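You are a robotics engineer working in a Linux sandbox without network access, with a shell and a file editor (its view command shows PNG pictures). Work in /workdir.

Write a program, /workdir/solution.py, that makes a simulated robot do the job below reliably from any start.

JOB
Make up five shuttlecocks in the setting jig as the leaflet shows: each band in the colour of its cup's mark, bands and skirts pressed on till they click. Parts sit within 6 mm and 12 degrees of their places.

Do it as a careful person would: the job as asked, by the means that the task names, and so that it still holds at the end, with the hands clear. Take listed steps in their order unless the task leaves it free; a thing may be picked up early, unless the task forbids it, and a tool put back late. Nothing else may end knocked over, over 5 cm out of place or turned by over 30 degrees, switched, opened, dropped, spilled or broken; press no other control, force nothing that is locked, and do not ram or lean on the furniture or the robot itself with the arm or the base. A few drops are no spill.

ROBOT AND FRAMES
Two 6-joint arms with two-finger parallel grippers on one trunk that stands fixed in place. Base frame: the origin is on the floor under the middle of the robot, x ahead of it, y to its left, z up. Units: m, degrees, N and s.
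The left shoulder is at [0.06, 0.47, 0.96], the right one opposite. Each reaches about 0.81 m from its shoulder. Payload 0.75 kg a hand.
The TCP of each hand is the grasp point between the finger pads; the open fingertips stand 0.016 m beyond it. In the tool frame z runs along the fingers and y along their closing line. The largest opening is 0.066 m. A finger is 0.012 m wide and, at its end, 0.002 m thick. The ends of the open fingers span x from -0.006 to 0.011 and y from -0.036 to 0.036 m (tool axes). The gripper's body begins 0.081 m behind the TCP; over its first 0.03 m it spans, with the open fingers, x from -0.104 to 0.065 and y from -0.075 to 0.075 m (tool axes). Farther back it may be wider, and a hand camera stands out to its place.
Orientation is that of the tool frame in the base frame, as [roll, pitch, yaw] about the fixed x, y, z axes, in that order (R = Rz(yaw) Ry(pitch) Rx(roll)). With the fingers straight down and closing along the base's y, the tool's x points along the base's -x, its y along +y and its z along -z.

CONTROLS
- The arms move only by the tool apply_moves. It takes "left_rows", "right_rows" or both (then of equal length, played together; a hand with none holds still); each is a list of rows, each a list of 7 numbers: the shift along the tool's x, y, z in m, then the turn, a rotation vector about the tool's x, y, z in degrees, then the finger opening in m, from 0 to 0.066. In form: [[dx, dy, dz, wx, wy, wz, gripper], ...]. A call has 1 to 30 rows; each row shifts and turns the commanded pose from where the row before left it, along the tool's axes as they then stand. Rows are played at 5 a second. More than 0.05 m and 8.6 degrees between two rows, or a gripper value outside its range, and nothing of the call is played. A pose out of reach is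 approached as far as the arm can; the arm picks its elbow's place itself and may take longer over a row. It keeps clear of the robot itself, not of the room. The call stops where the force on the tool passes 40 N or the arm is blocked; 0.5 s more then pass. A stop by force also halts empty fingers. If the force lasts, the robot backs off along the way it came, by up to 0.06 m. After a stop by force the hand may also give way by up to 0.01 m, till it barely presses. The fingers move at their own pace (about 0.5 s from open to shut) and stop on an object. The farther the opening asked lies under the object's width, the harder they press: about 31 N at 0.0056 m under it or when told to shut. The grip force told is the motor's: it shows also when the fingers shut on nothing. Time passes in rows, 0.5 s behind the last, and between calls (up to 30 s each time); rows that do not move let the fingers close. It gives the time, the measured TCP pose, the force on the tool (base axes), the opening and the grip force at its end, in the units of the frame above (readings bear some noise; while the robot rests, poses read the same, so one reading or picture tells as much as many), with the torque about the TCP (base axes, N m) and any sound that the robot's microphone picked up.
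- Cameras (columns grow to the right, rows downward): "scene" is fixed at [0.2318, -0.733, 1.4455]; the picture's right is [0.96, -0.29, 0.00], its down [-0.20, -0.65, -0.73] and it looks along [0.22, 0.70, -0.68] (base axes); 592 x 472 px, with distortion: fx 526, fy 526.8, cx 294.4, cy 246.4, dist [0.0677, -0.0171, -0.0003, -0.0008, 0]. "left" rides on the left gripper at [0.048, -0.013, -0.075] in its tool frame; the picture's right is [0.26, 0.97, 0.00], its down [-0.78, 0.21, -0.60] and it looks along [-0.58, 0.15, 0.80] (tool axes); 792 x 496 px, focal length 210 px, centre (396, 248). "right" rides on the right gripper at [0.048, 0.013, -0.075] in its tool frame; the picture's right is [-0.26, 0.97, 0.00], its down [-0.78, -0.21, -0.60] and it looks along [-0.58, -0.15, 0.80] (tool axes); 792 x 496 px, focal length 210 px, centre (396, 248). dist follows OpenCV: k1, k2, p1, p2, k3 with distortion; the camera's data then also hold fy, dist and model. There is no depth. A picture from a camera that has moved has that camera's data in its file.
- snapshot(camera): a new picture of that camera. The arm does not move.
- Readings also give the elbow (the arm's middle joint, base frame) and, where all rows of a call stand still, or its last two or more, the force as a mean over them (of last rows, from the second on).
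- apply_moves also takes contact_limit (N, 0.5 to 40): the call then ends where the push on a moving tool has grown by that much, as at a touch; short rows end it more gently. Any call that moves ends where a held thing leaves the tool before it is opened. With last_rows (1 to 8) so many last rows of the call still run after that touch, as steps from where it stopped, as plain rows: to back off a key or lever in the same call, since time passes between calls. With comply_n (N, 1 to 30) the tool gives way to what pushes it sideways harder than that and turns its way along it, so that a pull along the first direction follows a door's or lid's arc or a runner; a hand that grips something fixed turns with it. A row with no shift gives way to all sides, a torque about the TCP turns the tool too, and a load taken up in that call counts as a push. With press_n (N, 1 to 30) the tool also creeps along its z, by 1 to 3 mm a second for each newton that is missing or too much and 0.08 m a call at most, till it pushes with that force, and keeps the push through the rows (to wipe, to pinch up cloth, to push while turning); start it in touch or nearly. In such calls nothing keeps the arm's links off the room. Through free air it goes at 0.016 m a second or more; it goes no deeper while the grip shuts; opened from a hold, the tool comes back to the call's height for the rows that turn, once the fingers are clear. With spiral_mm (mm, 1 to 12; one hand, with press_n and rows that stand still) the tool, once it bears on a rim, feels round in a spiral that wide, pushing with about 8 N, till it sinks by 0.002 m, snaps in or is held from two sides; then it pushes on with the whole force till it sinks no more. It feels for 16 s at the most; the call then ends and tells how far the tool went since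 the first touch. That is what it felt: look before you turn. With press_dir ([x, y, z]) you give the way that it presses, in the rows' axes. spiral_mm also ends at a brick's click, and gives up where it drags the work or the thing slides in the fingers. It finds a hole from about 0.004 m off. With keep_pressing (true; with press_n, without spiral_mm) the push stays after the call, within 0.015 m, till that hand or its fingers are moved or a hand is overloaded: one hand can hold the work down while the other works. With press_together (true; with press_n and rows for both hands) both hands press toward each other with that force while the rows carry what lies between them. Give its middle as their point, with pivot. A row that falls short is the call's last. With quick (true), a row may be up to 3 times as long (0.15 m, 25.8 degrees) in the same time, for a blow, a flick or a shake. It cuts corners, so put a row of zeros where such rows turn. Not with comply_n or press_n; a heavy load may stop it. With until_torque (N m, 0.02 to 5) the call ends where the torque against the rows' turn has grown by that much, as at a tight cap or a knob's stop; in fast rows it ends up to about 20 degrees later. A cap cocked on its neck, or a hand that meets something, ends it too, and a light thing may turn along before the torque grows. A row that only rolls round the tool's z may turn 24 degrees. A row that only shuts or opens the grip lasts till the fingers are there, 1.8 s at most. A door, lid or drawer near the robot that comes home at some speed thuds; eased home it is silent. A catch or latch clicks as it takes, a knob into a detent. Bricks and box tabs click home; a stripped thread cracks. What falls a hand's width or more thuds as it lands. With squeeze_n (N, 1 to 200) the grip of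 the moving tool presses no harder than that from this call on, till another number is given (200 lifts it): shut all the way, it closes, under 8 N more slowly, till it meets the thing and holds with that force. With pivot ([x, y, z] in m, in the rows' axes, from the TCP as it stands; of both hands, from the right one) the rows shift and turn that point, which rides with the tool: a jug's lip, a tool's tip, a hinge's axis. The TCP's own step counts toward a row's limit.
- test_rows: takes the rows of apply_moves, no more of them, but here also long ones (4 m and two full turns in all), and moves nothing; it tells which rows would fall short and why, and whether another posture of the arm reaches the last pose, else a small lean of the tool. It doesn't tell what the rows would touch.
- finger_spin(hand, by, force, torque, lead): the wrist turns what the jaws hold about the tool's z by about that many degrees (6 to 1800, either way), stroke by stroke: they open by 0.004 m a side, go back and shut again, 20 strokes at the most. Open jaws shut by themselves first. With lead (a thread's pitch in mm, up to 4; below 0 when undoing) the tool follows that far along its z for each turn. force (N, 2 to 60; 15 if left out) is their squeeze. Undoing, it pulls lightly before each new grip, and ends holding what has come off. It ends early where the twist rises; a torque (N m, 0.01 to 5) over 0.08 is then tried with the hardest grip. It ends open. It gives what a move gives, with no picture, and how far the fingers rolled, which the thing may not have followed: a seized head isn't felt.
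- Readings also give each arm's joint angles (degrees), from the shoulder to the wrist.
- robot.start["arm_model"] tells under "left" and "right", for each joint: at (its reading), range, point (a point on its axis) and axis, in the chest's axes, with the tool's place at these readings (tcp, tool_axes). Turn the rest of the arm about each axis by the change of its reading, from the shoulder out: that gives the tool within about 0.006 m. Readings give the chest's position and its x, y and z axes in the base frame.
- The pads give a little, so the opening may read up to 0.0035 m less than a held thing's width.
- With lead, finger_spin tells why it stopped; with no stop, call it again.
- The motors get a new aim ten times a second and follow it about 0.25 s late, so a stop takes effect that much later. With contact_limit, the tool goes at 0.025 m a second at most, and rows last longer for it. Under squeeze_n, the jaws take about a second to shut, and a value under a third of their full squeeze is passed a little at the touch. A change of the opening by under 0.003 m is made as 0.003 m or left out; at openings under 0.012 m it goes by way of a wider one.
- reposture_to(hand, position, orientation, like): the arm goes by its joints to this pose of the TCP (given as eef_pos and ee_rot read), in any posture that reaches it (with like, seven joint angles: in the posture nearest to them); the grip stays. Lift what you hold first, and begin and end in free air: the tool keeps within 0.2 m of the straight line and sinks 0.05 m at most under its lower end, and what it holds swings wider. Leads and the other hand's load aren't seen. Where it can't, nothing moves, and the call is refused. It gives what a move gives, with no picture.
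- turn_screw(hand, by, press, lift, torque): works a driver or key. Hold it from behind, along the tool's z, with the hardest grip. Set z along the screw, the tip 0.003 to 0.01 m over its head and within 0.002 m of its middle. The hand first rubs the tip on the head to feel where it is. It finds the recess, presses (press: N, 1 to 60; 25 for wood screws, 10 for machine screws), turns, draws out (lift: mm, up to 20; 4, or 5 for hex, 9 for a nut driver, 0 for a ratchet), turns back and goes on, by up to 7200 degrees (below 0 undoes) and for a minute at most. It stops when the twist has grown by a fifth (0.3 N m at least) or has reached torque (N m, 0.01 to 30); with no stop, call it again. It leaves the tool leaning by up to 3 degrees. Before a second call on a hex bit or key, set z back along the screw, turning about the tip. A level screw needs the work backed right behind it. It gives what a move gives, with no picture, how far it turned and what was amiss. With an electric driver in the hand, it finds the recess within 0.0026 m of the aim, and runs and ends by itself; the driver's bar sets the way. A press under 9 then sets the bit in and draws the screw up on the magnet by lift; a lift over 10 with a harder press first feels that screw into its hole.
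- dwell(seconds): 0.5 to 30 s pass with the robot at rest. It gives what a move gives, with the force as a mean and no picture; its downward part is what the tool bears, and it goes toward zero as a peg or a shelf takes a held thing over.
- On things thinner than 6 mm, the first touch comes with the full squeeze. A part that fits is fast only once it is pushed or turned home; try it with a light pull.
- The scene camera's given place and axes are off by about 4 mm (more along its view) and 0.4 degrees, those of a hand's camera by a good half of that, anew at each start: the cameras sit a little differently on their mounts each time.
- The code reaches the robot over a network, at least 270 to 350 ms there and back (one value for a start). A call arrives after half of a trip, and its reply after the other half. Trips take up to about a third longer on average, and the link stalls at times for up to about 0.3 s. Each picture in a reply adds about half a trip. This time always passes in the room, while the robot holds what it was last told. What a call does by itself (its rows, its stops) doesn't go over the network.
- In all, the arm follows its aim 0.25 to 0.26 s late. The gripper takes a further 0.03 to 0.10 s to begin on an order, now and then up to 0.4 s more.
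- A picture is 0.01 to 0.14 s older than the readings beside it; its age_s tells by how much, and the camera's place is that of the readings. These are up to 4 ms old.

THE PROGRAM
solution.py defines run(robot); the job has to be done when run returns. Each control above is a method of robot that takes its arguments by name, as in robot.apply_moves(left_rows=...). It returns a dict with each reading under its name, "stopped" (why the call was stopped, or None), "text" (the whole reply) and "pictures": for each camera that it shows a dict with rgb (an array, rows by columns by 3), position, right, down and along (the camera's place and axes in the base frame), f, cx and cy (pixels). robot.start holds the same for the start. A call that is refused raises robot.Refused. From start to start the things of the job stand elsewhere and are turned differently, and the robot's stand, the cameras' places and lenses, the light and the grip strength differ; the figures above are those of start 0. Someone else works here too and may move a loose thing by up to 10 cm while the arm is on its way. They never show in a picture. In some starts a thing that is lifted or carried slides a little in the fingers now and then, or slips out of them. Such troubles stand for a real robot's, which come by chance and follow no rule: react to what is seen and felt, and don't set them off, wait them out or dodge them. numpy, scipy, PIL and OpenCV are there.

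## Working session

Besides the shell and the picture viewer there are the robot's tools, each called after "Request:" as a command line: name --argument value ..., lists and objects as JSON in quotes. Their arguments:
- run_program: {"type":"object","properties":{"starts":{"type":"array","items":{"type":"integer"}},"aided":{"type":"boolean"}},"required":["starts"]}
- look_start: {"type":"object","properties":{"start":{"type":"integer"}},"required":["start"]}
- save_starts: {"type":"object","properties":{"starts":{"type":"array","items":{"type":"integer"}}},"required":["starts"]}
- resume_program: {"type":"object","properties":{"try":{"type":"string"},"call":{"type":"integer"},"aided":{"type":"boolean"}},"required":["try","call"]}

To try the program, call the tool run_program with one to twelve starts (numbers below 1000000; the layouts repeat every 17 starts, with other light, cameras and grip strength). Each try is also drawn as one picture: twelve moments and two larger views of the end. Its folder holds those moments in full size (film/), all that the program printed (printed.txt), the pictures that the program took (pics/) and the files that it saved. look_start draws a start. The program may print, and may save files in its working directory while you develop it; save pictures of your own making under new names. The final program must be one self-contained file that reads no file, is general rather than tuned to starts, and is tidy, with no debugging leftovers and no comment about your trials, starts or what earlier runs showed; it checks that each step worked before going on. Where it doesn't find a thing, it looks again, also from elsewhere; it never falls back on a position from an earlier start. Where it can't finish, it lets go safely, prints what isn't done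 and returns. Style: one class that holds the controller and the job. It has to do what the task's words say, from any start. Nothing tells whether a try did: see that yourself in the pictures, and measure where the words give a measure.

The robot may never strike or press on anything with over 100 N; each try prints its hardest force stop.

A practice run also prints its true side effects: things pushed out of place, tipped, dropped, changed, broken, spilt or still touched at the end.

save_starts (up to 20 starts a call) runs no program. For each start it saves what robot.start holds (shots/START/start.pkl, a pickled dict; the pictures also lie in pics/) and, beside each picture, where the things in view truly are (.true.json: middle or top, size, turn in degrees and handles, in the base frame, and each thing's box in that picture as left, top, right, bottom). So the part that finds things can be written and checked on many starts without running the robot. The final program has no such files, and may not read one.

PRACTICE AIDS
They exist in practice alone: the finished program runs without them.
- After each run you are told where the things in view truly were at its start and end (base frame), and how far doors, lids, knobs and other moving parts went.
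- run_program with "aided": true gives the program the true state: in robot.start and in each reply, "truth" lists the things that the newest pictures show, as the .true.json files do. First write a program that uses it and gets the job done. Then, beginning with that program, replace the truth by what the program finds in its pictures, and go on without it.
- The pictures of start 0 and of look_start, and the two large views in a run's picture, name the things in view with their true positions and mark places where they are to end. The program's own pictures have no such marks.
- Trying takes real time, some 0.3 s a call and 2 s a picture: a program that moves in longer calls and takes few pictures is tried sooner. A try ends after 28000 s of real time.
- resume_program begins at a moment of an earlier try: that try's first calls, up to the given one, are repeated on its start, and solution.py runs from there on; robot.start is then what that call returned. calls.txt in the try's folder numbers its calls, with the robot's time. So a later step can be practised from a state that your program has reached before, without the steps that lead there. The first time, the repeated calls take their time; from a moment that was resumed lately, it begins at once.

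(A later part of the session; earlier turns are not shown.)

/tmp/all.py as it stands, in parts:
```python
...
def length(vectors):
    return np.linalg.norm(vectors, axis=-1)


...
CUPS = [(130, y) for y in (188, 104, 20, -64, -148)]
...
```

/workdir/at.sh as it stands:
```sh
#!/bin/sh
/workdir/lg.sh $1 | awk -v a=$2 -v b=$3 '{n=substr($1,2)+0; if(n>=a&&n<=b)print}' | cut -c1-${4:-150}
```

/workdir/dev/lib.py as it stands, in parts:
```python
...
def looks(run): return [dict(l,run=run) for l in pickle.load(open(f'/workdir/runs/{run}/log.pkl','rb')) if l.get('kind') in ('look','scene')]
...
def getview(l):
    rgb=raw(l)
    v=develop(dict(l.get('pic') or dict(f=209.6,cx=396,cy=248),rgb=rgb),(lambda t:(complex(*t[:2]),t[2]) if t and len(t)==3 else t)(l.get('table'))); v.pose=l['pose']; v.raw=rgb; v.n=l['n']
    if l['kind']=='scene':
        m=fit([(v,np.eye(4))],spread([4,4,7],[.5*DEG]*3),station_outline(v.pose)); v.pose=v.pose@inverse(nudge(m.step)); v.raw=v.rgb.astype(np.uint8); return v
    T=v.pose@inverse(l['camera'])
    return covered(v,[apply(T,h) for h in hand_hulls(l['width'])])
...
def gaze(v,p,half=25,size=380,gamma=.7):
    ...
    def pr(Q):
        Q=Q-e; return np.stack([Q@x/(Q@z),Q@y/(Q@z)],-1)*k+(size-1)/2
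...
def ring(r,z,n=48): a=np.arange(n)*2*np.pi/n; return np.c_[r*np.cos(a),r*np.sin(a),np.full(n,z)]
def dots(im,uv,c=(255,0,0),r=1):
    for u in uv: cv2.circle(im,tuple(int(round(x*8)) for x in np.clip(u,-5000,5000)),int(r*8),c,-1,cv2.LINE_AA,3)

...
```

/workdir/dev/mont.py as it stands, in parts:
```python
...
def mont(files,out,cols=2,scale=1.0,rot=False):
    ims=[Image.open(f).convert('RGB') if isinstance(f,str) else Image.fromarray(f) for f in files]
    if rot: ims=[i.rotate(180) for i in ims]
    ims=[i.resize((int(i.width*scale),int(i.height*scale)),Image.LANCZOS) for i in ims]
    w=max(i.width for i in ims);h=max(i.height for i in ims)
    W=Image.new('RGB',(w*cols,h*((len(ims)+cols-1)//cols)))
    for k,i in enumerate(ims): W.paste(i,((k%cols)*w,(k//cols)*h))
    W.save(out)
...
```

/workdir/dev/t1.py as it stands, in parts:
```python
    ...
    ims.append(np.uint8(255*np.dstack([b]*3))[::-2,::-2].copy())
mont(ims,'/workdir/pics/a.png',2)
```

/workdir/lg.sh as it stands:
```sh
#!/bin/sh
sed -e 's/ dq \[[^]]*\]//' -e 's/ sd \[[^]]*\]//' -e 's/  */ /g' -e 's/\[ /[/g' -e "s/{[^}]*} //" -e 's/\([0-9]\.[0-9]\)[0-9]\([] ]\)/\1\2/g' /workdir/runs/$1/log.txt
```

```bash
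cd /workdir && for r in 200 203 211 207; do echo == $r; ./lg.sh 035_start$r | grep -E 'PICK [lr]|PUT [0-9]|PRESS|HOME' | awk '/PICK/{k=$4;a=$3} /PUT/{q=$0; sub(/.* q /,"",q); c=$3} /PRESS/{ if ($0 !~ /push [013] /) print a,k,c,q,$0}' | cut -c1-150 | head -14; done
```

```text
== 200
left band 0 [-26. 49. 81. 13. 23. -28.] [106] PRESS 18 calls above -1.1 push 12 click True w 26.0
left skirt 0 [-24. 53. 59. -3. 59. 0.] [199] PRESS TIPS 19 calls above 0.8 push 15 click True w 38.9
left band 1 [-38. 68. 41. 19. 65. -82.] [423] PRESS 12 calls above -0.6 push 9 click True w 25.6
left band 2 [-38. 64. 51. -1. 36. -3.] [499] PRESS 27 calls above -1.9 push 27 click False w 26.2
left band 2 [-38. 64. 51. -1. 36. -3.] [522] PRESS TIPS 19 calls above -0.5 push 27 click False w 22.9
left band 2 [-38. 64. 51. -1. 36. -3.] [588] PRESS TIPS 28 calls above -1.4 push 27 click False w 23.1
left band 2 [-42. 67. 46. 16. 43. -41.] [771] PRESS 22 calls above -2.0 push 27 click False w 26.2
left band 2 [-42. 67. 46. 16. 43. -41.] [793] PRESS TIPS 18 calls above -2.1 push 27 click False w 24.4
left band 2 [-42. 67. 46. 16. 43. -41.] [860] PRESS TIPS 25 calls above -1.7 push 27 click False w 22.9
left band 2 [-38. 75. 28. -3. 61. -2.] [979] PRESS 18 calls above -1.3 push 27 click False w 25.6
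left band 2 [-38. 75. 28. -3. 61. -2.] [1007] PRESS TIPS 22 calls above -1.4 push 27 click False w 22.9
left band 2 [-38. 75. 28. -3. 61. -2.] [1064] PRESS TIPS 18 calls above 0.0 push 27 click False w 22.9
left band 2 [-38. 65. 51. -1. 36. -4.] [1144] PRESS 20 calls above -1.1 push 27 click False w 25.6
left band 2 [-38. 65. 51. -1. 36. -4.] [1174] PRESS TIPS 25 calls above -1.5 push 27 click False w 22.9
== 203
left band 0 [-27. 50. 81. 17. 23. -28.] [99] PRESS 14 calls above -0.7 push 9 click True w 26.1
left skirt 0 [-25. 53. 58. -0. 59. 0.] [195] PRESS TIPS 25 calls above 0.9 push 15 click True w 39.3
left band 1 [-39. 69. 41. 22. 65. -82.] [422] PRESS 17 calls above -1.4 push 21 click True w 25.7
left band 2 [-39. 65. 51. 2. 35. -3.] [492] PRESS 22 calls above -1.5 push 27 click False w 25.7
left band 2 [-39. 65. 51. 2. 35. -3.] [510] PRESS TIPS 14 calls above 0.9 push 12 click True w 22.8
right band 3 [42. 73. 36. 3. 40. -14.] [547] PRESS 20 calls above 0.6 push 27 click False w 25.7
right band 3 [42. 73. 36. 3. 40. -14.] [577] PRESS TIPS 26 calls above 1.0 push 27 click False w 23.1
right band 3 [42. 73. 36. 3. 40. -14.] [632] PRESS TIPS 19 calls above 0.7 push 27 click False w 23.4
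left band 3 [-41. 76. 31. -15. 41. -151.] [745] PRESS 22 calls above -1.8 push 27 click False w 25.7
== 211
left band 0 [-26. 50. 80. 12. 24. -25.] [118] PRESS 16 calls above 1.0 push 9 click True w 25.6
left skirt 0 [-27. 42. 84. 19. 23. -31.] [338] PRESS TIPS 18 calls above 2.4 push 12 click True w 39.0
left band 1 [-39. 64. 51. 26. 55. -77.] [565] PRESS 18 calls above -0.2 push 18 click True w 25.7
left band 2 [-38. 65. 49. -1. 38. -2.] [634] PRESS 23 calls above -1.1 push 27 click False w 25.9
left band 2 [-38. 65. 49. -1. 38. -2.] [655] PRESS TIPS 17 calls above 1.1 push 12 click True w 22.9
right band 3 [41. 70. 42. -0. 35. 13.] [701] PRESS 27 calls above -1.4 push 27 click False w 25.9
right band 3 [41. 70. 42. -0. 35. 13.] [726] PRESS TIPS 21 calls above -0.5 push 27 click False w 22.9
right band 3 [41. 70. 42. -0. 35. 13.] [784] PRESS TIPS 21 calls above -0.7 push 27 click False w 22.7
right band 3 [44. 70. 41. -12. 38. -146.] [1085] PRESS 28 calls above -1.8 push 27 click False w 25.6
right band 3 [44. 70. 41. -12. 38. -146.] [1116] PRESS TIPS 24 calls above 1.7 push 27 click False w 23.3
right band 3 [44. 70. 41. -12. 38. -146.] [1170] PRESS TIPS 13 calls above -3.6 push 9 click False w 23.1
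right band 3 [44. 70. 42. -12. 38. -146.] [1308] PRESS 20 calls above -1.2 push 27 click False w 25.7
right band 3 [44. 70. 42. -12. 38. -146.] [1337] PRESS TIPS 22 calls above 0.5 push 27 click False w 22.7
right band 3 [44. 70. 42. -12. 38. -146.] [1399] PRESS TIPS 26 calls above -0.7 push 27 click False w 23.1
== 207
left band 0 [-29. 50. 81. 20. 22. -30.] [87] PRESS 12 calls above 0.0 push 9 click True w 26.3
left skirt 0 [-26. 53. 58. 3. 59. -1.] [212] PRESS TIPS 19 calls above 1.2 push 15 click True w 38.9
left band 1 [-40. 69. 40. 25. 65. -83.] [509] PRESS 18 calls above 0.3 push 15 click True w 26.3
left band 2 [-41. 64. 51. 6. 36. -5.] [564] PRESS 12 calls above -0.1 push 9 click True w 25.6
right band 3 [41. 69. 43. 8. 33. -10.] [600] PRESS 18 calls above -1.0 push 9 click True w 25.9
right band 4 [36. 69. 40. 1. 55. 2.] [628] PRESS 14 calls above -0.7 push 12 click True w 25.7
right skirt 4 [36. 53. 64. 1. 28. 3.] [709] PRESS TIPS 21 calls above 1.5 push 12 click True w 39.1
left skirt 3 [-45. 66. 42. -2. 30. 8.] [767] PRESS TIPS 21 calls above 3.5 push 12 click True w 39.8
left skirt 2 [-40. 64. 39. 4. 54. -3.] [820] PRESS TIPS 17 calls above 3.8 push 12 click True w 39.1
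left skirt 1 [-36. 59. 47. 13. 59. -39.] [870] PRESS TIPS 15 calls above 1.9 push 9 click True w 38.9
```

```bash
cd /workdir/dev && export OMP_NUM_THREADS=1; cat > g1.py <<'EOF'
"zoom on a cup: g1.py RUN:cup:n,n,lo-hi"
from lib import *
ims=[]
for a in sys.argv[1:]:
    run,cup,ns=a.split(':');L=[l for l in looks(run) if l['kind']=='look'];p=np.r_[CUPS[int(cup)],27.]
    for n in ns.split(','):
        if '-' in n:
            lo,hi=map(int,n.split('-'));S=sorted([l for l in L if lo<=l['n']<=hi],key=lambda l:length(l['pose'][:3,3]-p))[:int(os.environ.get('N',2))]
        else: S=[next(l for l in L if l['n']>=int(n))]
        for l in S:
            v=getview(l);im,pr=gaze(v,p,24,300)
            dots(im,pr(ring(11.4,30.4,24)+p*(1,1,0)),(255,255,0),.7)
            cv2.putText(im,'%s %d'%(run[-3:],l['n']),(3,13),0,.45,(255,255,0));ims.append(im)
mont(ims,'/workdir/pics/a.png',5)
EOF
python g1.py 035_start203:3:527,551,600-611,612 035_start211:3:672,703,745-760,761 035_start200:2:470,501,545-558,559
```

```text
(no output)
```

View /workdir/pics/a.png

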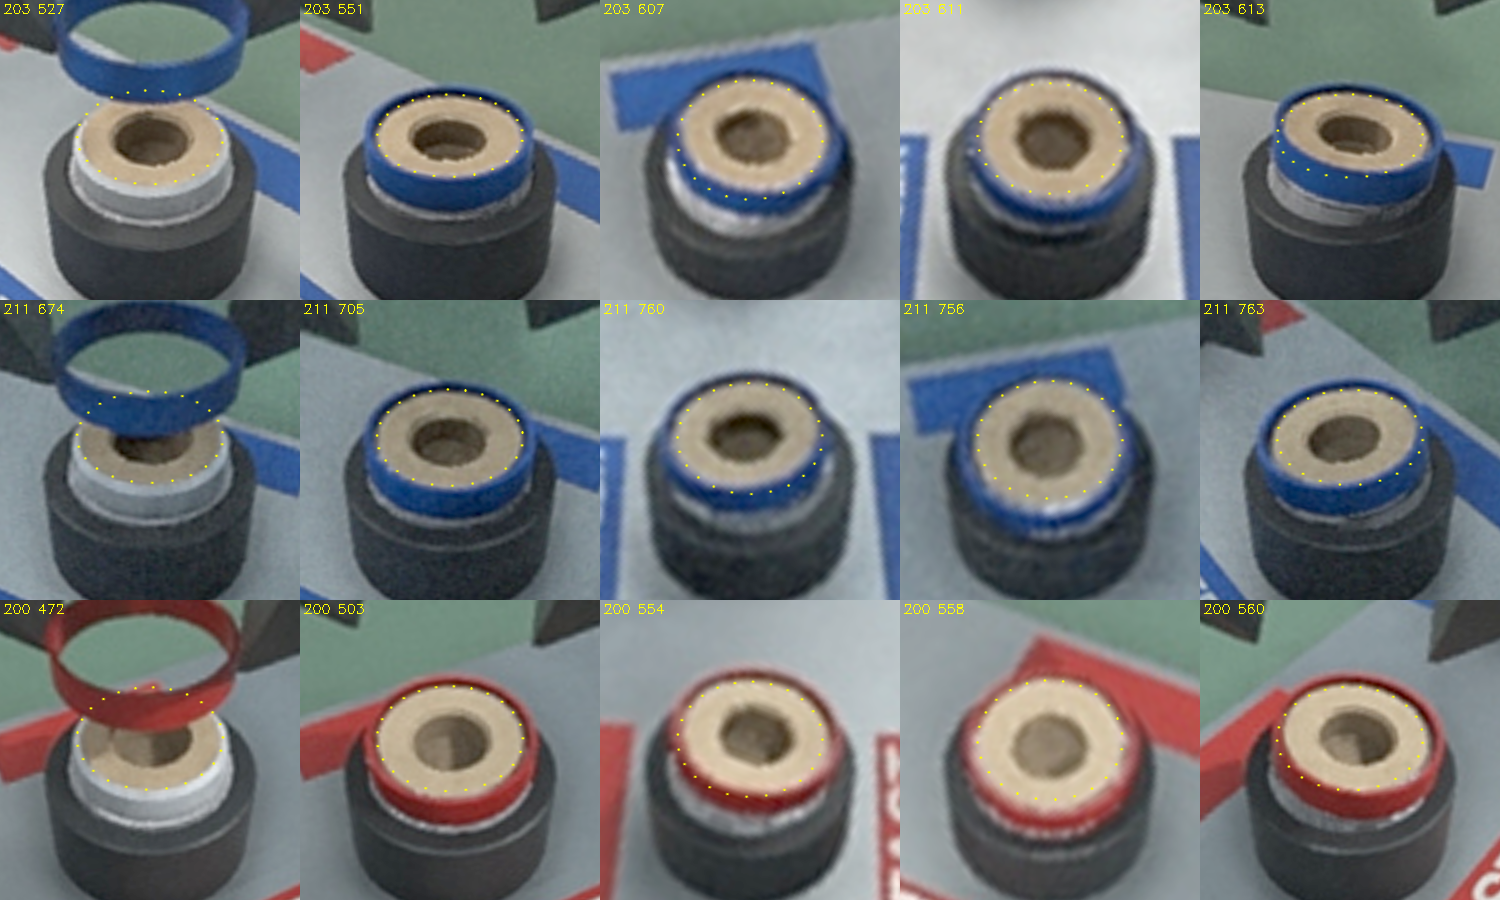

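```bash
cd /workdir/dev && cat > b1.py <<'EOF'
import re,glob,sys,numpy as np,pickle
def vec(s): return np.array([float(x) for x in s.split()])
H=[];T=[]
for f in sorted(glob.glob('/workdir/runs/0[234]*/log.txt')):
    run=f.split('/')[3]
    if run[:3]<(sys.argv[1:] or ['024'])[0] or run[:3] in('025','026','027','028','030'): continue
    kind=None;h=None
    for l in open(f):
        l=re.sub(r'\s+',' ',l).replace('[ ','[').replace(' ]',']')
        m=re.match(r'\[(\d+)\] (.*)',l)
        if not m: continue
        n,t=m.groups()
        if t.startswith('PICK ') and 'FAILED' not in t:
            arm,kind=t.split()[1:3];p=vec(re.search(r'\[(.*?)\]/',t).group(1))
            h=dict(run=run[:3]+run[9:],arm=arm[0],g=int(re.search(r'grasp (-?\d+)',t).group(1)),tilt=int(re.search(r'\]/(\d+)',t).group(1)),z0=p[2],P=[],tips=0,grip=[])
        elif kind!='band' or h['tilt']: continue
        elif t.startswith('grip') and t.split()[2]=='0': h['w0']=float(t.split()[4]);h['zg']=vec(re.search(r'at \[(.*?)\]',t).group(1))[2]-h['z0'];h['F']=float(t.split()[5])
        elif t.startswith('PUT') and ' q ' in t: h['cup']=t.split()[1];h['q']=vec(re.search(r' q \[(.*?)\]',t).group(1))
        elif t.startswith('LOAD'): a=re.findall(r'\[(.*?)\]',t);h['L']=np.r_[vec(a[0]),vec(a[1])];h['P']=[]
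        elif t.startswith('push'): a=re.findall(r'\[(.*?)\]',t);h['P'].append(np.r_[float(t.split()[1]),float(t.split()[3]),vec(a[0]),vec(a[1]),float(t.split()[-1])])
        elif t.startswith('PRESS') and h.get('cup','None')!='None':
            r=dict(h,n=int(n),above=float(re.search(r'above (\S+)',t).group(1)),push=float(re.search(r'push (\S+)',t).group(1)),click='True' in t,P=np.array(h['P']),w=float(t.split()[-1]));h['P']=[]
            if 'TIPS' in t: T.append(r);h['tips']+=1
            elif r['push']>3 or r['click']: H.append(r)
        elif t.startswith('HOME') and T: T[-1]['home']=t.split()[1]
pickle.dump((H,T),open('/tmp/b1.pkl','wb'))
np.set_printoptions(suppress=True,precision=1,linewidth=200)
if __name__=='__main__':
  for r in sorted({h['run'][:3] for h in H}):
    s=r
    for g in sorted({h['g'] for h in H}):
        x=[h for h in H if h['run'][:3]==r and h['g']==g and h['z0']==16];s+=' g%d %d/%d'%(g,sum(not h['click'] for h in x),len(x)) if x else ''
    print(s)
  for h in H:
    if not h['click'] and h['z0']==16:
        P=h['P'][h['P'][:,0]>=6];print('H',h['run'],h['n'],h['arm'],'g%d'%h['g'],h['q'][[2,5]],'zg %.1f w %.1f %.1f'%(h['zg'],h['w0'],h['w']),h['L'],'ab %.1f sunk %.1f p%d'%(h['above'],P[0,1]-P[-1,1],h['push']),P[:,2:4].mean(0))
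  for h in T:
    P=h['P'][h['P'][:,0]>=min(6,h['push'])]
    if h['z0']==16: print('T',h['run'],h['n'],h.get('home'),h['tips'],'ab %.1f sunk %.1f p%d'%(h['above'],P[0,1]-P[-1,1],h['push']),P[:,2:4].mean(0),'Fy %.0f w %.1f'%(P[:,6].mean(),h['w']),h['click'])
EOF
python b1.py
```

```text
Traceback (most recent call last):
  File "/workdir/dev/b1.py", line 20, in <module>
    elif t.startswith('push'): a=re.findall(r'\[(.*?)\]',t);h['P'].append(np.r_[float(t.split()[1]),float(t.split()[3]),vec(a[0]),vec(a[1]),float(t.split()[-1])])
                                                                                                                                      ~^^^
IndexError: list index out of range
```

```bash
cd /workdir/dev && sed -i "s/elif t.startswith('push'): a=/elif t.startswith('push') and ' w ' in t: a=/" b1.py && python b1.py
```

```text
Traceback (most recent call last):
  File "/workdir/dev/b1.py", line 20, in <module>
    elif t.startswith('push') and ' w ' in t: a=re.findall(r'\[(.*?)\]',t);h['P'].append(np.r_[float(t.split()[1]),float(t.split()[3]),vec(a[0]),vec(a[1]),float(t.split()[-1])])
                                                                                                                                                     ~^^^
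IndexError: list index out of range
```

```bash
cd /workdir/dev && grep -h -m1 '\] push' ../runs/024_start109/log.txt ../runs/029_start126/log.txt ../runs/031_start150/log.txt; grep -h '\] push' ../runs/0[23]*/log.txt | grep -v ' F ' | head -2; python b1.py 029
```

```text
[44] push 0 z 39.7 err [1.3 0.4 0. ] Fz 4 w 37.8
[51] push 0 z 39.2 err [-0.4  0.1 -0.5] F [0. 1. 3.] w 38.0
[44] push 0 z 40.2 err [0.6 0.5 0. ] F [ 1. -0.  4.] w 38.1
[43] push 0 z 48.2 err [ 0.9  0.3 -0.4] Fz 2 w 38.0
[45] push 0 z 39.7 err [ 0.4 -0.3  0. ] Fz 4 w 38.0
029 g0 0/1 g8 0/1 g15 0/1 g21 0/3 g27 0/4
031 g0 0/4 g8 0/2 g21 0/2 g27 0/3 g33 0/1
032 g27 0/1
033 g0 0/6 g8 1/3 g15 2/5 g21 1/11 g27 0/8 g33 0/1
034 g0 1/6 g8 3/5 g15 0/2 g21 0/5 g27 4/11 g33 0/4
035 g0 1/4 g8 1/4 g15 0/4 g21 1/4 g27 0/9 g33 2/5
H 033169 117 l g21 [76. -0.] zg 15.5 w 26.3 26.3 [-0.7  0.  -1.   0.3 -1.7] ab 0.4 sunk 0.6 p27 [1.1 0.2]
H 033176 402 r g15 [35. -2.] zg 16.6 w 26.2 25.6 [-0.9  0.1  0.3  0.7 -2. ] ab 0.6 sunk 0.1 p27 [ 0.3 -0.1]
H 033177 504 r g15 [38.  2.] zg 16.8 w 26.2 25.6 [-0.6  0.2  0.5  1.3 -2.1] ab -1.2 sunk 2.5 p27 [-0.1 -0. ]
H 033187 448 r g8 [31. -6.] zg 17.6 w 25.8 25.8 [-0.5  0.3  0.2  0.2 -1.2] ab -1.5 sunk 2.1 p27 [-0.1 -0. ]
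H 034178 432 r g8 [38. -0.] zg 16.4 w 25.8 25.8 [-0.8  0.1  0.4 -0.3 -2.8] ab -0.4 sunk 1.4 p27 [ 0.4 -0.5]
H 034182 423 l g27 [ 45. -90.] zg 14.5 w 26.4 26.2 [-0.3  0.  -1.2  0.2 -2.1] ab 2.5 sunk 0.1 p27 [ 0.7 -0.3]
H 034182 446 l g27 [ 45. -90.] zg 14.5 w 26.4 26.2 [-0.2  0.1 -1.2  0.2 -2.5] ab 2.6 sunk 0.0 p27 [0.4 0.1]
H 034182 469 l g27 [ 45. -90.] zg 14.5 w 26.4 26.2 [-0.4  0.1 -1.   0.3 -2.6] ab 2.6 sunk 0.1 p27 [ 0.1 -1. ]
H 034182 522 r g8 [37. -2.] zg 16.4 w 26.2 26.2 [ 0.3  0.2  0.7  0.3 -1.1] ab -0.4 sunk 0.0 p27 [0.1 0.3]
H 034182 577 r g0 [53.  4.] zg 15.7 w 26.1 25.9 [ 1.  -0.2 -7.1  2.2  8.6] ab -4.7 sunk 0.0 p6 [ 0.  -0.2]
H 034183 122 l g27 [ 82. -29.] zg 16.3 w 26.2 26.2 [-0.  -0.1  0.1 -0.2 -0.4] ab -0.5 sunk 0.8 p27 [-0.6 -0.4]
H 034184 442 r g8 [34. -4.] zg 17.5 w 25.8 25.6 [-0.5  0.2 -0.1  0.  -1.5] ab -1.4 sunk 3.0 p27 [-0.3 -0.7]
H 035200 1664 r g21 [46. 22.] zg 16.9 w 25.8 25.6 [-0.9  0.2  0.2  0.9 -1.1] ab 0.0 sunk 0.5 p27 [ 0.4 -0.7]
H 035203 547 r g33 [ 36. -14.] zg 16.8 w 26.4 25.7 [-0.6 -0.1 -1.3 -0.2 -1.9] ab 0.6 sunk -0.1 p27 [ 0.8 -0.2]
H 035204 495 r g8 [57.  1.] zg 14.3 w 26.2 25.8 [-0.9  0.1  0.1 -0.6 -1.2] ab 0.8 sunk 0.4 p27 [ 0.1 -0.1]
H 035210 506 r g0 [78.  1.] zg 16.2 w 25.8 25.8 [ 0.  -0.2 -2.6  0.5  1.8] ab -1.3 sunk 2.2 p27 [-0.5 -0.1]
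H 035211 701 r g33 [42. 13.] zg 17.4 w 25.9 25.9 [ 1.   0.1 -1.6 -0.1 -2.9] ab -1.4 sunk 2.2 p27 [-0.   0.5]
T 031157 908 R1 0 ab 0.5 sunk 0.1 p27 [ 0.5 -1.1] Fy -1 w 23.0 False
T 031157 973 R1 1 ab -1.6 sunk 0.2 p27 [-0.1 -1. ] Fy -1 w 22.8 False
T 031162 1110 R0 0 ab -0.2 sunk 0.8 p15 [ 0.3 -0.6] Fy -1 w 23.0 True
T 033169 136 L8 0 ab -0.6 sunk 1.6 p9 [-1.6 -0.6] Fy 0 w 23.0 True
T 033176 428 R21 0 ab 1.6 sunk 1.0 p15 [0.1 0.1] Fy 0 w 22.7 True
T 033177 526 R15 0 ab -0.7 sunk 1.7 p12 [-0.3 -0.1] Fy -0 w 22.7 True
T 033187 471 R15 0 ab 0.2 sunk 1.5 p12 [-0.4 -0.2] Fy 0 w 23.1 True
T 034178 456 R15 0 ab 0.1 sunk 1.5 p18 [ 0.4 -0.1] Fy 0 w 22.7 True
T 034180 541 R8 0 ab -0.1 sunk 1.2 p9 [ 0.5 -0.2] Fy 0 w 22.5 True
T 034182 490 L8 0 ab -0.1 sunk 1.0 p12 [ 0.2 -0.5] Fy 0 w 23.2 True
T 034182 545 R15 0 ab -0.2 sunk 0.4 p12 [ 0.4 -1.2] Fy -0 w 23.4 True
T 034182 600 R8 0 ab 0.0 sunk 1.3 p12 [ 1.  -0.1] Fy 0 w 23.0 True
T 034183 141 L9 0 ab -0.9 sunk 1.2 p9 [0.3 0.3] Fy -0 w 23.2 True
T 034184 462 R16 0 ab 0.8 sunk 1.0 p18 [ 0.4 -0.1] Fy 0 w 22.7 True
T 034184 498 R8 0 ab 0.0 sunk 0.0 p6 [ 0.7 -0.2] Fy 1 w 23.1 True
T 035200 1683 R22 0 ab 0.9 sunk 1.4 p15 [ 0.9 -0.1] Fy 0 w 22.7 True
T 035203 577 R40 0 ab 1.0 sunk 0.6 p27 [0.2 0.4] Fy 1 w 23.1 False
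T 035203 632 R40 1 ab 0.7 sunk 0.8 p27 [-0.3  0.4] Fy 0 w 23.4 False
T 035204 515 R8 0 ab -0.5 sunk 0.5 p9 [ 0.8 -0.2] Fy 0 w 22.8 True
T 035210 531 R0 0 ab -0.8 sunk 1.0 p15 [-0.6 -0.3] Fy 0 w 22.8 True
T 035211 726 R34 0 ab -0.5 sunk 1.5 p27 [ 0.4 -0.5] Fy -0 w 22.9 False
T 035211 784 R34 1 ab -0.7 sunk 1.5 p27 [-0.2 -1.4] Fy -0 w 22.7 False
```

```bash
cd /workdir && for a in "203 600 670" "211 750 820" "200 550 630" "200 825 835" "200 1040 1046" "200 1205 1275"; do set -- $a; ./at.sh 035_start$1 $2 $3 150 | grep -E 'refine cork' | grep -E "$([ $1 = 200 ] && echo ' 20\. ' || echo ' -64\. ')"; done; for v in src_023 src_029 src_031 src_031b src_033; do echo $v; grep -A4 "if kind == 'band':" old/$v/d_plan.py | grep -E 'contact|height'; done; ls dev/x*.py; cat dev/x13.py; cd dev; sed -i "s/elif t.startswith('push') and ' w ' in t: a=re.findall(r'\\\\\[(.\*?)\\\\\]',t)/elif t.startswith('push') and ' w ' in t: a=re.findall(r'\\\\[(.*?)\\\\]',t)+['0 0 0']/" b1.py; python b1.py 020 | grep -E '^0|^[HT] 02'
```

```text
[605] refine cork [130. -64. 8.4]/0 step [-1.3 0.8 0.6] [2.1 9.4] q 0.56/230 
[660] refine cork [130. -64. 8.4]/0 step [-1.1 0.2 -0.2] [1. 5.6] q 0.54/289 
[754] refine cork [130. -64. 8.4]/0 step [0. -0.4 -0. ] [-4.1 0.6] q 0.64/272 
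[812] refine cork [130. -64. 8.4]/0 step [-0. 0. -0.] [-1.8 -0.9] q 0.67/272 
[550] refine cork [130. 20. 8.4]/0 step [0.9 1.4 0.5] [4.5 -4.4] q 0.53/272 
[616] refine cork [130. 20. 8.4]/0 step [1.2 1.2 0.2] [3.9 -5. ] q 0.51/271 
[825] refine cork [130. 20. 8.4]/0 step [1.4 -0.3 0.5] [-4.4 -4.3] q 0.59/270 
[1264] refine cork [130. 20. 8.4]/0 step [0.4 1.5 0.4] [6.3 -0.8] q 0.47/271 
src_023
        return contact(degrees, 3.4 + 2.2 * abs(np.sin(degrees * DEG)), 13, 26.5, 38, shift=4)
        return contact(degrees, 10, 10, 29, 50) if kind == 'skirt' else contact(degrees, 11, 10, 35, 52)
src_029
        return contact(degrees, 3.4 + 2.2 * abs(np.sin(degrees * DEG)), 13, 26.5, 38, shift=4)
        return contact(degrees, 10, 10, 29, 50) if kind == 'skirt' else contact(degrees, 11, 10, 35, 52)
src_031
        height = 2.85 + end * np.interp(abs(np.sin(degrees * DEG)), (0, .5, .75, 1), (.55, 1.65, 1.5, .3))
        return contact(degrees, height, 13, 26.5, 38, shift=4 * end)
src_031b
        height = 2.85 + end * np.interp(abs(np.sin(degrees * DEG)), (0, .5, .75, 1), (.55, 1.65, 1.5, .3))
        return contact(degrees, height, 13, 26.5, 38, shift=4 * end)
src_033
        height = 2.85 + end * np.interp(abs(np.sin(degrees * DEG)), (0, .5, .75, 1), (.55, 1.65, 1.5, .3))
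        return contact(degrees, height, 13, 26.5, 38, shift=4 * end)
dev/x1.py
dev/x10.py
dev/x11.py
dev/x12.py
dev/x13.py
dev/x2.py
dev/x3.py
dev/x4.py
dev/x5.py
dev/x6.py
dev/x7.py
dev/x8.py
dev/x9.py
dev/x_base.py
del STEPS[4:]
class X1(X):
    def missing(s):
        needed = Counter(s.wanted(kind, cup) for kind in KINDS for cup in range(5))
        return needed - Counter((part.kind, part.colour) for part in s.parts)
    def go(s):
        try: s.work()
        finally: s.finish()
def run(robot): X1(robot).main()
021 g0 1/8 g8 0/4 g15 0/8 g21 0/5 g27 1/6 g33 1/1
022 g0 0/3 g8 0/1 g21 0/3 g27 0/2
024 g0 1/7 g8 0/3 g15 0/4 g21 2/10 g27 0/7 g33 0/1
029 g0 0/1 g8 0/1 g15 0/1 g21 0/3 g27 0/4
031 g0 0/4 g8 0/2 g21 0/2 g27 0/3 g33 0/1
032 g27 0/1
033 g0 0/6 g8 1/3 g15 2/5 g21 1/11 g27 0/8 g33 0/1
034 g0 1/6 g8 3/5 g15 0/2 g21 0/5 g27 4/11 g33 0/4
035 g0 1/4 g8 1/4 g15 0/4 g21 1/4 g27 0/9 g33 2/5
H 02122 490 r g0 [54. -6.] zg 16.4 w 26.2 25.8 [ 0.5  0.  -5.4  4.2 11.9] ab -3.5 sunk 0.0 p6 [0.8 0.2]
H 02128 101 l g27 [ 85. -18.] zg 16.1 w 26.2 26.2 [-0.6  0.2 -0.2  1.3 -0.9] ab 1.0 sunk -0.1 p27 [-0.   0.3]
H 02130 492 l g33 [ 80. -80.] zg 15.4 w 26.4 26.1 [-0.9  0.3  0.1  3.5 -3.5] ab -0.1 sunk 0.8 p27 [ 0.1 -0.2]
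H 024103 484 r g0 [49. -5.] zg 15.3 w 26.1 26.1 [ 0.4 -0.  -4.7  1.5 13.4] ab -2.8 sunk -0.1 p27 [ 0.1 -0.5]
H 024115 97 l g21 [76. -0.] zg 16.1 w 26.4 26.1 [ 0.1  0.1 -1.1  0.4 -2.9] ab -0.5 sunk 0.7 p27 [0.2 0.3]
H 024118 403 l g21 [ 41. -82.] zg 15.6 w 26.4 25.7 [ 0.1  0.2 -1.   0.5 -2.8] ab 0.6 sunk 0.5 p27 [ 0.1 -0.3]
T 02122 511 R0 0 ab -1.7 sunk 1.7 p15 [ 0.1 -0.4] Fy 0 w 23.2 True
T 02128 124 L0 0 ab -0.9 sunk 0.9 p15 [ 0.3 -0.6] Fy 0 w 23.2 True
T 02130 518 L1 0 ab -3.3 sunk 0.0 p30 [-0.6 -0.6] Fy 0 w 23.5 False
T 024103 505 R9 0 ab -0.1 sunk 1.1 p12 [0.5 0.1] Fy 0 w 23.1 True
T 024111 522 R0 0 ab -0.9 sunk 1.2 p15 [0.1 0. ] Fy 0 w 23.2 True
T 024115 114 L8 0 ab -0.6 sunk 0.0 p6 [0.3 0.2] Fy 0 w 23.1 True
T 024118 430 L22 0 ab -0.1 sunk 1.9 p18 [-0.1  0.1] Fy 0 w 22.9 True
```

```bash
cd /workdir/dev && cat > b2.py <<'EOF'
import pickle,numpy as np
np.set_printoptions(suppress=True,precision=1,linewidth=200)
H,T=pickle.load(open('/tmp/b1.pkl','rb'))
H=[h for h in H if h['run'][:3]>='021' and h['run'][:3] not in('022','023') and h['g']<60 and (h['z0']==16 or h['run'][:3] not in('031','029')) and not (h['run'] in('035200','035211','035203') and h['n']>710) and not(h['run']=='034182' and h['n'] in(446,469))]
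def low(h):
    t=np.radians(h['g']);pos=abs(h['q'][5])<100
    return h['zg']-16*np.cos(t)-(8 if pos else 2)*np.sin(t)
for h in H: h['low']=low(h)
def table(name,f,edges):
    s=name.ljust(8)
    for a,b in zip(edges,edges[1:]):
        x=[h for h in H if a<=f(h)<b];s+=' | <%g: %d/%d p%.0f'%(b,sum(not h['click'] for h in x),len(x),np.mean([h['push'] for h in x if h['click']] or [0]))
    print(s)
print(len(H),sum(not h['click'] for h in H))
table('low',low,[-9,-1,0,.5,1,1.5,2,9]);table('w0',lambda h:h['w0'],[20,25.75,26,26.25,28]);table('ry',lambda h:h['L'][4],[-20,-2,-1,0,1,20]);table('Lz',lambda h:h['L'][2],[-20,-2,-.9,-.3,.3,20])
table('g',lambda h:h['g'],[0,5,10,18,24,30,50]);table('elbow',lambda h:h['q'][2],[0,36,40,45,55,70,150]);table('F',lambda h:h['F'],[0,26,28,30,32,34,50]);table('arm',lambda h:h['arm']=='r',[0,.5,2]);table('z0',lambda h:h['z0'],[-1,5,30]);table('run',lambda h:int(h['run'][:3]),[0,22,25,33,34,35,36]);table('cup',lambda h:int(h['cup']),range(6))
for h in H:
    if not h['click'] and h['run'][:3]>='033':
        P=h['P'][-14:];print(h['run'],h['n'],'low %.1f'%h['low'],' '.join('%d:%.1f'%(p[0],p[1]-P[-2,1]+h['above']) for p in P),'w',P[[0,-2],-1])
print()
for h in [h for h in H if h['click'] and h['run'][:3]>='035'][:12]:
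    P=h['P'][-8:];print(h['run'],h['n'],'low %.1f'%h['low'],' '.join('%d:%.1f'%(p[0],p[1]-P[-2,1]+h['above']) for p in P),'w',P[[0,-2],-1])
EOF
python b2.py
```

```text
215 28
low      | <-1: 8/20 p15 | <0: 13/70 p12 | <0.5: 4/66 p13 | <1: 3/40 p12 | <1.5: 0/11 p13 | <2: 0/6 p12 | <9: 0/2 p9
w0       | <25.75: 0/49 p12 | <26: 5/48 p13 | <26.25: 17/105 p13 | <28: 6/13 p13
ry       | <-2: 10/72 p14 | <-1: 11/71 p13 | <0: 2/29 p11 | <1: 0/2 p14 | <20: 5/41 p12
Lz       | <-2: 5/25 p12 | <-0.9: 6/62 p12 | <-0.3: 4/51 p14 | <0.3: 9/59 p13 | <20: 4/18 p12
g        | <5: 5/43 p12 | <10: 5/24 p11 | <18: 5/31 p14 | <24: 4/50 p13 | <30: 6/55 p12 | <50: 3/12 p13
elbow    | <36: 3/29 p13 | <40: 4/33 p14 | <45: 3/44 p14 | <55: 7/39 p12 | <70: 2/21 p11 | <150: 9/49 p12
F        | <26: 0/0 p0 | <28: 1/8 p10 | <30: 3/29 p12 | <32: 12/90 p13 | <34: 12/88 p13 | <50: 0/0 p0
arm      | <0.5: 15/107 p13 | <2: 13/108 p12
z0       | <5: 8/35 p12 | <30: 20/180 p13
run      | <22: 3/39 p14 | <25: 3/39 p12 | <33: 1/24 p12 | <34: 5/40 p12 | <35: 8/38 p13 | <36: 8/35 p11
cup      | <1: 9/47 p12 | <2: 3/46 p14 | <3: 7/43 p13 | <4: 6/38 p13 | <5: 3/41 p12
033169 117 low -2.3 0:2.8 0:1.5 0:1.3 1:1.4 3:1.3 6:1.0 9:1.0 12:0.8 15:0.7 18:0.7 21:0.6 24:0.5 27:0.4 0:1.5 w [26.3 26.3]
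033173 470 low -0.4 1:1.1 1:1.1 3:1.0 6:0.8 9:1.0 12:0.8 15:0.7 18:-0.2 18:-1.1 18:-1.1 21:-1.3 24:-1.5 27:-1.5 0:1.3 w [26.  25.8]
033176 402 low -0.9 0:4.9 0:1.7 0:0.5 0:0.5 1:0.5 3:0.5 6:0.6 9:0.5 12:0.6 15:0.5 18:0.6 21:0.7 24:0.6 27:0.5 w [25.6 25.6]
033177 504 low -0.7 0:1.7 1:1.7 3:1.7 6:1.3 9:0.3 9:0.1 12:-0.8 12:-0.8 15:-0.9 18:-1.0 21:-1.0 24:-1.2 27:-1.2 0:-0.1 w [25.9 25.6]
033187 448 low 0.6 0:3.5 0:1.3 0:1.3 1:1.5 3:1.5 6:1.1 9:1.1 12:1.0 15:0.8 18:-1.3 18:-1.3 21:-1.4 24:-1.5 27:-1.0 w [25.8 25.8]
034178 432 low -0.6 0:1.7 0:1.7 1:1.3 3:1.1 6:1.0 9:0.6 12:0.5 15:-0.2 15:-0.2 18:-0.4 21:-0.4 24:-0.4 27:-0.4 0:0.2 w [25.8 25.8]
034180 136 low -0.7 1:3.3 1:1.7 1:1.5 3:1.4 6:1.2 9:1.2 12:1.0 15:0.9 18:0.3 18:-0.1 21:-0.1 24:-0.1 27:-0.1 0:0.2 w [26. 26.]
034182 423 low -3.4 1:3.6 0:2.6 0:2.5 1:2.7 3:2.6 6:2.6 9:2.6 12:2.6 15:2.6 18:2.6 21:2.5 24:2.5 27:2.5 0:3.4 w [26.2 26.2]
034182 522 low -0.6 0:7.4 0:5.6 0:0.6 0:0.6 1:0.5 3:0.4 6:0.1 9:0.1 12:-0.1 15:-0.2 18:-0.3 21:-0.2 24:-0.4 27:0.1 w [26.2 26.2]
034182 577 low -0.3 0:6.1 0:6.1 0:6.6 0:4.6 0:2.3 0:1.3 0:1.3 1:-1.9 0:-2.9 0:-3.1 1:-3.3 3:-3.2 6:-4.7 0:-3.8 w [26.1 25.9]
034183 122 low -1.6 1:4.7 1:2.6 1:1.0 1:1.0 3:0.6 6:0.3 9:0.1 12:0.3 15:0.1 18:0.1 21:0.1 24:0.0 27:-0.5 0:0.6 w [26.2 26.2]
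034184 129 low -0.1 0:3.1 1:1.5 1:1.1 3:0.8 6:0.8 9:0.7 12:0.6 15:0.1 18:-1.2 18:-1.2 21:-1.3 24:-1.3 27:-1.3 0:-0.8 w [26. 26.]
034184 442 low 0.5 0:1.4 0:1.6 1:1.7 3:1.6 6:1.6 9:1.6 12:1.2 15:0.8 18:-1.4 18:-1.4 21:-1.4 24:-1.4 27:-1.4 0:-1.5 w [25.8 25.6]
035195 142 low 1.0 0:1.5 1:1.2 3:0.9 6:0.9 9:0.7 12:0.5 15:0.2 18:-0.9 18:-1.4 21:-2.2 21:-2.2 24:-2.3 27:-2.4 0:-1.8 w [26. 26.]
035200 499 low 0.3 0:1.1 1:0.8 3:0.7 6:1.0 9:0.4 9:0.3 12:-0.0 15:-0.2 18:-0.7 21:-1.8 21:-1.8 24:-2.0 27:-1.9 0:0.5 w [26.2 26.2]
035203 492 low -0.4 3:2.0 0:1.6 1:1.4 3:1.2 6:1.3 9:0.2 9:-0.2 12:-0.7 15:-1.0 18:-1.2 21:-1.4 24:-1.5 27:-1.5 0:-0.8 w [25.7 25.7]
035203 547 low -1.0 1:2.3 0:1.4 0:0.9 1:0.9 3:0.5 6:0.5 9:0.3 12:0.4 15:0.6 18:0.5 21:0.7 24:0.6 27:0.6 0:1.1 w [25.7 25.7]
035204 495 low -2.7 0:3.3 0:1.2 0:1.2 1:1.2 3:1.2 6:1.2 9:0.9 12:0.8 15:0.9 18:0.7 21:0.8 24:0.7 27:0.8 0:1.4 w [25.8 25.8]
035210 506 low 0.2 0:0.9 1:0.9 3:1.0 6:0.9 9:0.9 12:0.8 15:-0.4 15:-0.6 18:-1.2 18:-1.4 21:-1.3 24:-1.3 27:-1.3 0:-1.5 w [25.8 25.8]
035211 634 low -0.1 3:1.1 0:0.6 1:0.2 3:0.3 6:0.3 9:0.3 12:0.1 15:-0.8 15:-0.9 18:-0.9 21:-1.1 24:-1.1 27:-1.1 0:-0.8 w [25.9 25.9]
035211 701 low -0.4 0:1.2 0:1.2 1:0.9 3:0.7 6:0.8 9:0.6 12:0.2 15:-0.4 15:-0.4 18:-1.0 21:-1.1 24:-1.0 27:-1.4 0:-0.2 w [25.9 25.9]

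035195 462 low 0.6 3:2.0 0:1.9 1:2.0 3:1.8 6:1.5 9:0.9 12:-0.2 0:1.4 w [26.2 26.2]
035195 494 low -0.3 3:1.8 0:1.1 0:1.1 1:1.0 3:1.0 6:0.9 9:-0.3 0:-0.2 w [25.6 25.6]
035195 521 low 0.9 0:0.8 0:0.9 1:0.6 3:0.5 6:0.1 9:0.1 12:-1.1 0:-0.9 w [26.1 26.1]
035195 549 low -0.4 0:1.2 0:0.7 1:0.4 3:0.4 6:0.2 9:0.0 12:-0.7 0:-0.2 w [25.6 25.6]
035198 548 low 0.7 1:1.4 3:1.4 6:1.2 9:1.1 12:0.8 15:-0.9 15:-2.3 0:-2.2 w [26.1 26.1]
035198 584 low 0.8 0:2.7 1:1.0 1:0.6 3:0.4 6:0.6 9:0.6 12:-0.4 0:-0.6 w [25.5 25.5]
035198 613 low 0.3 1:4.1 1:2.1 1:1.9 3:1.4 6:1.3 9:1.0 12:0.1 0:-0.2 w [25.8 25.8]
035198 644 low -0.7 0:4.5 1:1.5 0:0.9 1:0.9 3:0.4 6:0.1 9:-0.2 0:-0.5 w [25.8 25.8]
035200 106 low 1.2 0:1.1 0:0.9 1:0.9 3:0.5 6:0.4 9:0.3 12:-1.1 0:-0.4 w [26. 26.]
035200 423 low 0.4 0:1.8 0:1.5 1:0.8 1:0.6 3:0.9 6:0.7 9:-0.6 0:-0.3 w [25.6 25.6]
035203 99 low 0.6 0:4.3 1:1.5 0:1.0 1:0.6 3:0.6 6:0.7 9:-0.7 0:-0.3 w [26.1 26.1]
035203 422 low -0.0 3:1.3 6:1.1 9:0.9 12:0.8 15:0.6 18:0.1 21:-1.4 0:-0.2 w [25.7 25.7]
```

```bash
cd /workdir && ./at.sh 035_start195 282 287 130 | grep -v ' look '; echo; ./at.sh 035_start207 275 281 130 | grep -v ' look '; echo; ./at.sh 035_start198 385 412 130 | grep -v ' look '; cd dev;  export OMP_NUM_THREADS=1; python g1.py 035_start198:1:393,405,417,429,441 035_start210:0:112,124,136,148,160 035_start211:0:91,103,120
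```

```text
[282] go l at [0.6 166.8 41.6] err [-0.1 -0.4 -0.7] top 50 w 38.2
[283] push 0 z 39.3 err [-0.5 0.3 -0.8] F [-2. -0. 3.] w 38.2
[284] grip l 0 w 24.6 3.3 at [1.1 167.7 39.6]
[285] TEXT STOP ['stopped in row 2 (left hand): the force on the tool passed its limit at 40 N (the readings are from after the st
[285] grip l 0 w 22.5 30.7 at [1.5 167. 40.2]
[285] PICK FAILED
[286] grip l 34 w 34.5 0.0 at [1.2 166.8 40.1]
[287] go l at [3.2 164.4 97.3] err [3.1 0.1 7.1] top 90 w 34.5

[275] go l at [-1.3 24.8 42.8] err [-0.4 -0.4 0.3] top 51 w 38.3
[276] push 0 z 40.1 err [-0.8 0.2 -0.2] F [-10. -1. 3.] w 38.3
[277] push 0 z 39.1 err [-0.3 -0.2 -0.7] F [-3. -0. 3.] w 38.3
[278] grip l 0 w 24.8 4.0 at [-0.5 24.4 39.4]
[279] TEXT STOP ['stopped in row 1 (left hand): the force on the tool passed its limit at 40 N (the readings are from after the st
[279] grip l 0 w 22.5 31.8 at [-0.2 24.4 40.4]
[279] PICK FAILED
[280] grip l 34 w 34.6 0.2 at [0. 23.4 40.6]
[281] go l at [2. 19.5 101.9] err [4.2 -1. 11.2] top 91 w 34.6

[385] go l at [-0.1 -72.1 36.8] err [0.1 0.9 0.2] top 43 w 38.3
[386] push 0 z 33.5 err [-0.6 0.3 -0.8] F [-8. 0. 2.] w 38.3
[387] grip l 0 w 26.7 8.0 at [-1.1 -72. 33.1]
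[388] grip l 0 w 26.1 30.9 at [-1.7 -72.3 33. ]
[389] go l at [-1. -70.9 41.2] err [-0.8 1.4 -1.8] top 43 w 26.1
[389] PUT 1 [130. 104. 25.]/0 q [-46. 65. 50. 25. 61. -85.]
[390] go l at [127.8 102.2 63.2] err [0.5 -0.8 0.9] top 72 w 25.5
[391] LOAD [0.9 -0.3 1.6] [-0.9 -0.9] q 0.7 w 25.5 
[392] go l at [128.4 103.4 53.3] err [0.2 0.5 0.3] top 63 w 25.5
[393] push 0 z 51.2 err [0.6 0.1 0.4] F [-7. -1. 3.] w 25.5
[394] push 0 z 50.1 err [0.5 -0.3 1.1] F [2. 1. 3.] w 25.5
[395] push 0 z 48.5 err [0.3 0.7 -0.6] F [-4. 0. 2.] w 25.5
[396] push 0 z 48.1 err [0.8 0. -0.2] F [8. -0. -5.] w 25.5
[397] push 0 z 48.1 err [0.8 0. -0.2] F [8. -0. -6.] w 25.5
[398] push 0 z 48.1 err [0.8 0. -0.2] F [9. -0. -6.] w 25.5
[399] push 0 z 50.0 err [0.4 0.5 1.6] F [18. -0. -5.] w 25.5
[400] push 0 z 50.0 err [0.4 0.5 1.4] F [18. -0. -5.] w 25.5
[401] push 1 z 48.8 err [-1. -0.4 0.3] F [17. -1. -4.] w 25.5
[402] push 1 z 47.9 err [-2.5 -0.5 0.5] F [-3. -1. 0.] w 25.5
[403] push 1 z 48.0 err [1.3 0.2 1.5] F [-15. 1. 6.] w 25.5
[404] push 3 z 48.0 err [-0.1 -0.1 1.3] F [13. -1. -2.] w 25.5
[405] push 0 z 48.0 err [-0.8 -0.4 0.1] F [10. -0. -4.] w 25.5
[405] PRESS 14 calls above 5.9 push 3 click False w 25.5
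[406] go l at [127.4 103.7 55.8] err [0.1 0.6 -0.3] top 56 w 25.5
[407] LOAD [1.4 -0.2 1.3] [-1.2 -2.1] q 0.7 w 25.5 
[408] go l at [127.5 104.1 52.2] err [-1. 0.4 -0.8] top 56 w 25.5
[409] push 0 z 49.5 err [-0.6 0.3 -0.3] F [-13. 0. 3.] w 25.5
[410] push 0 z 49.0 err [-0.1 0.1 -0.1] F [-3. -0. 3.] w 25.5
[411] push 0 z 48.5 err [0.8 0.5 0.9] F [-8. 0. 2.] w 25.5
[412] push 1 z 48.5 err [0.8 0.5 1.4] F [3. -0. -1.] w 25.5
```

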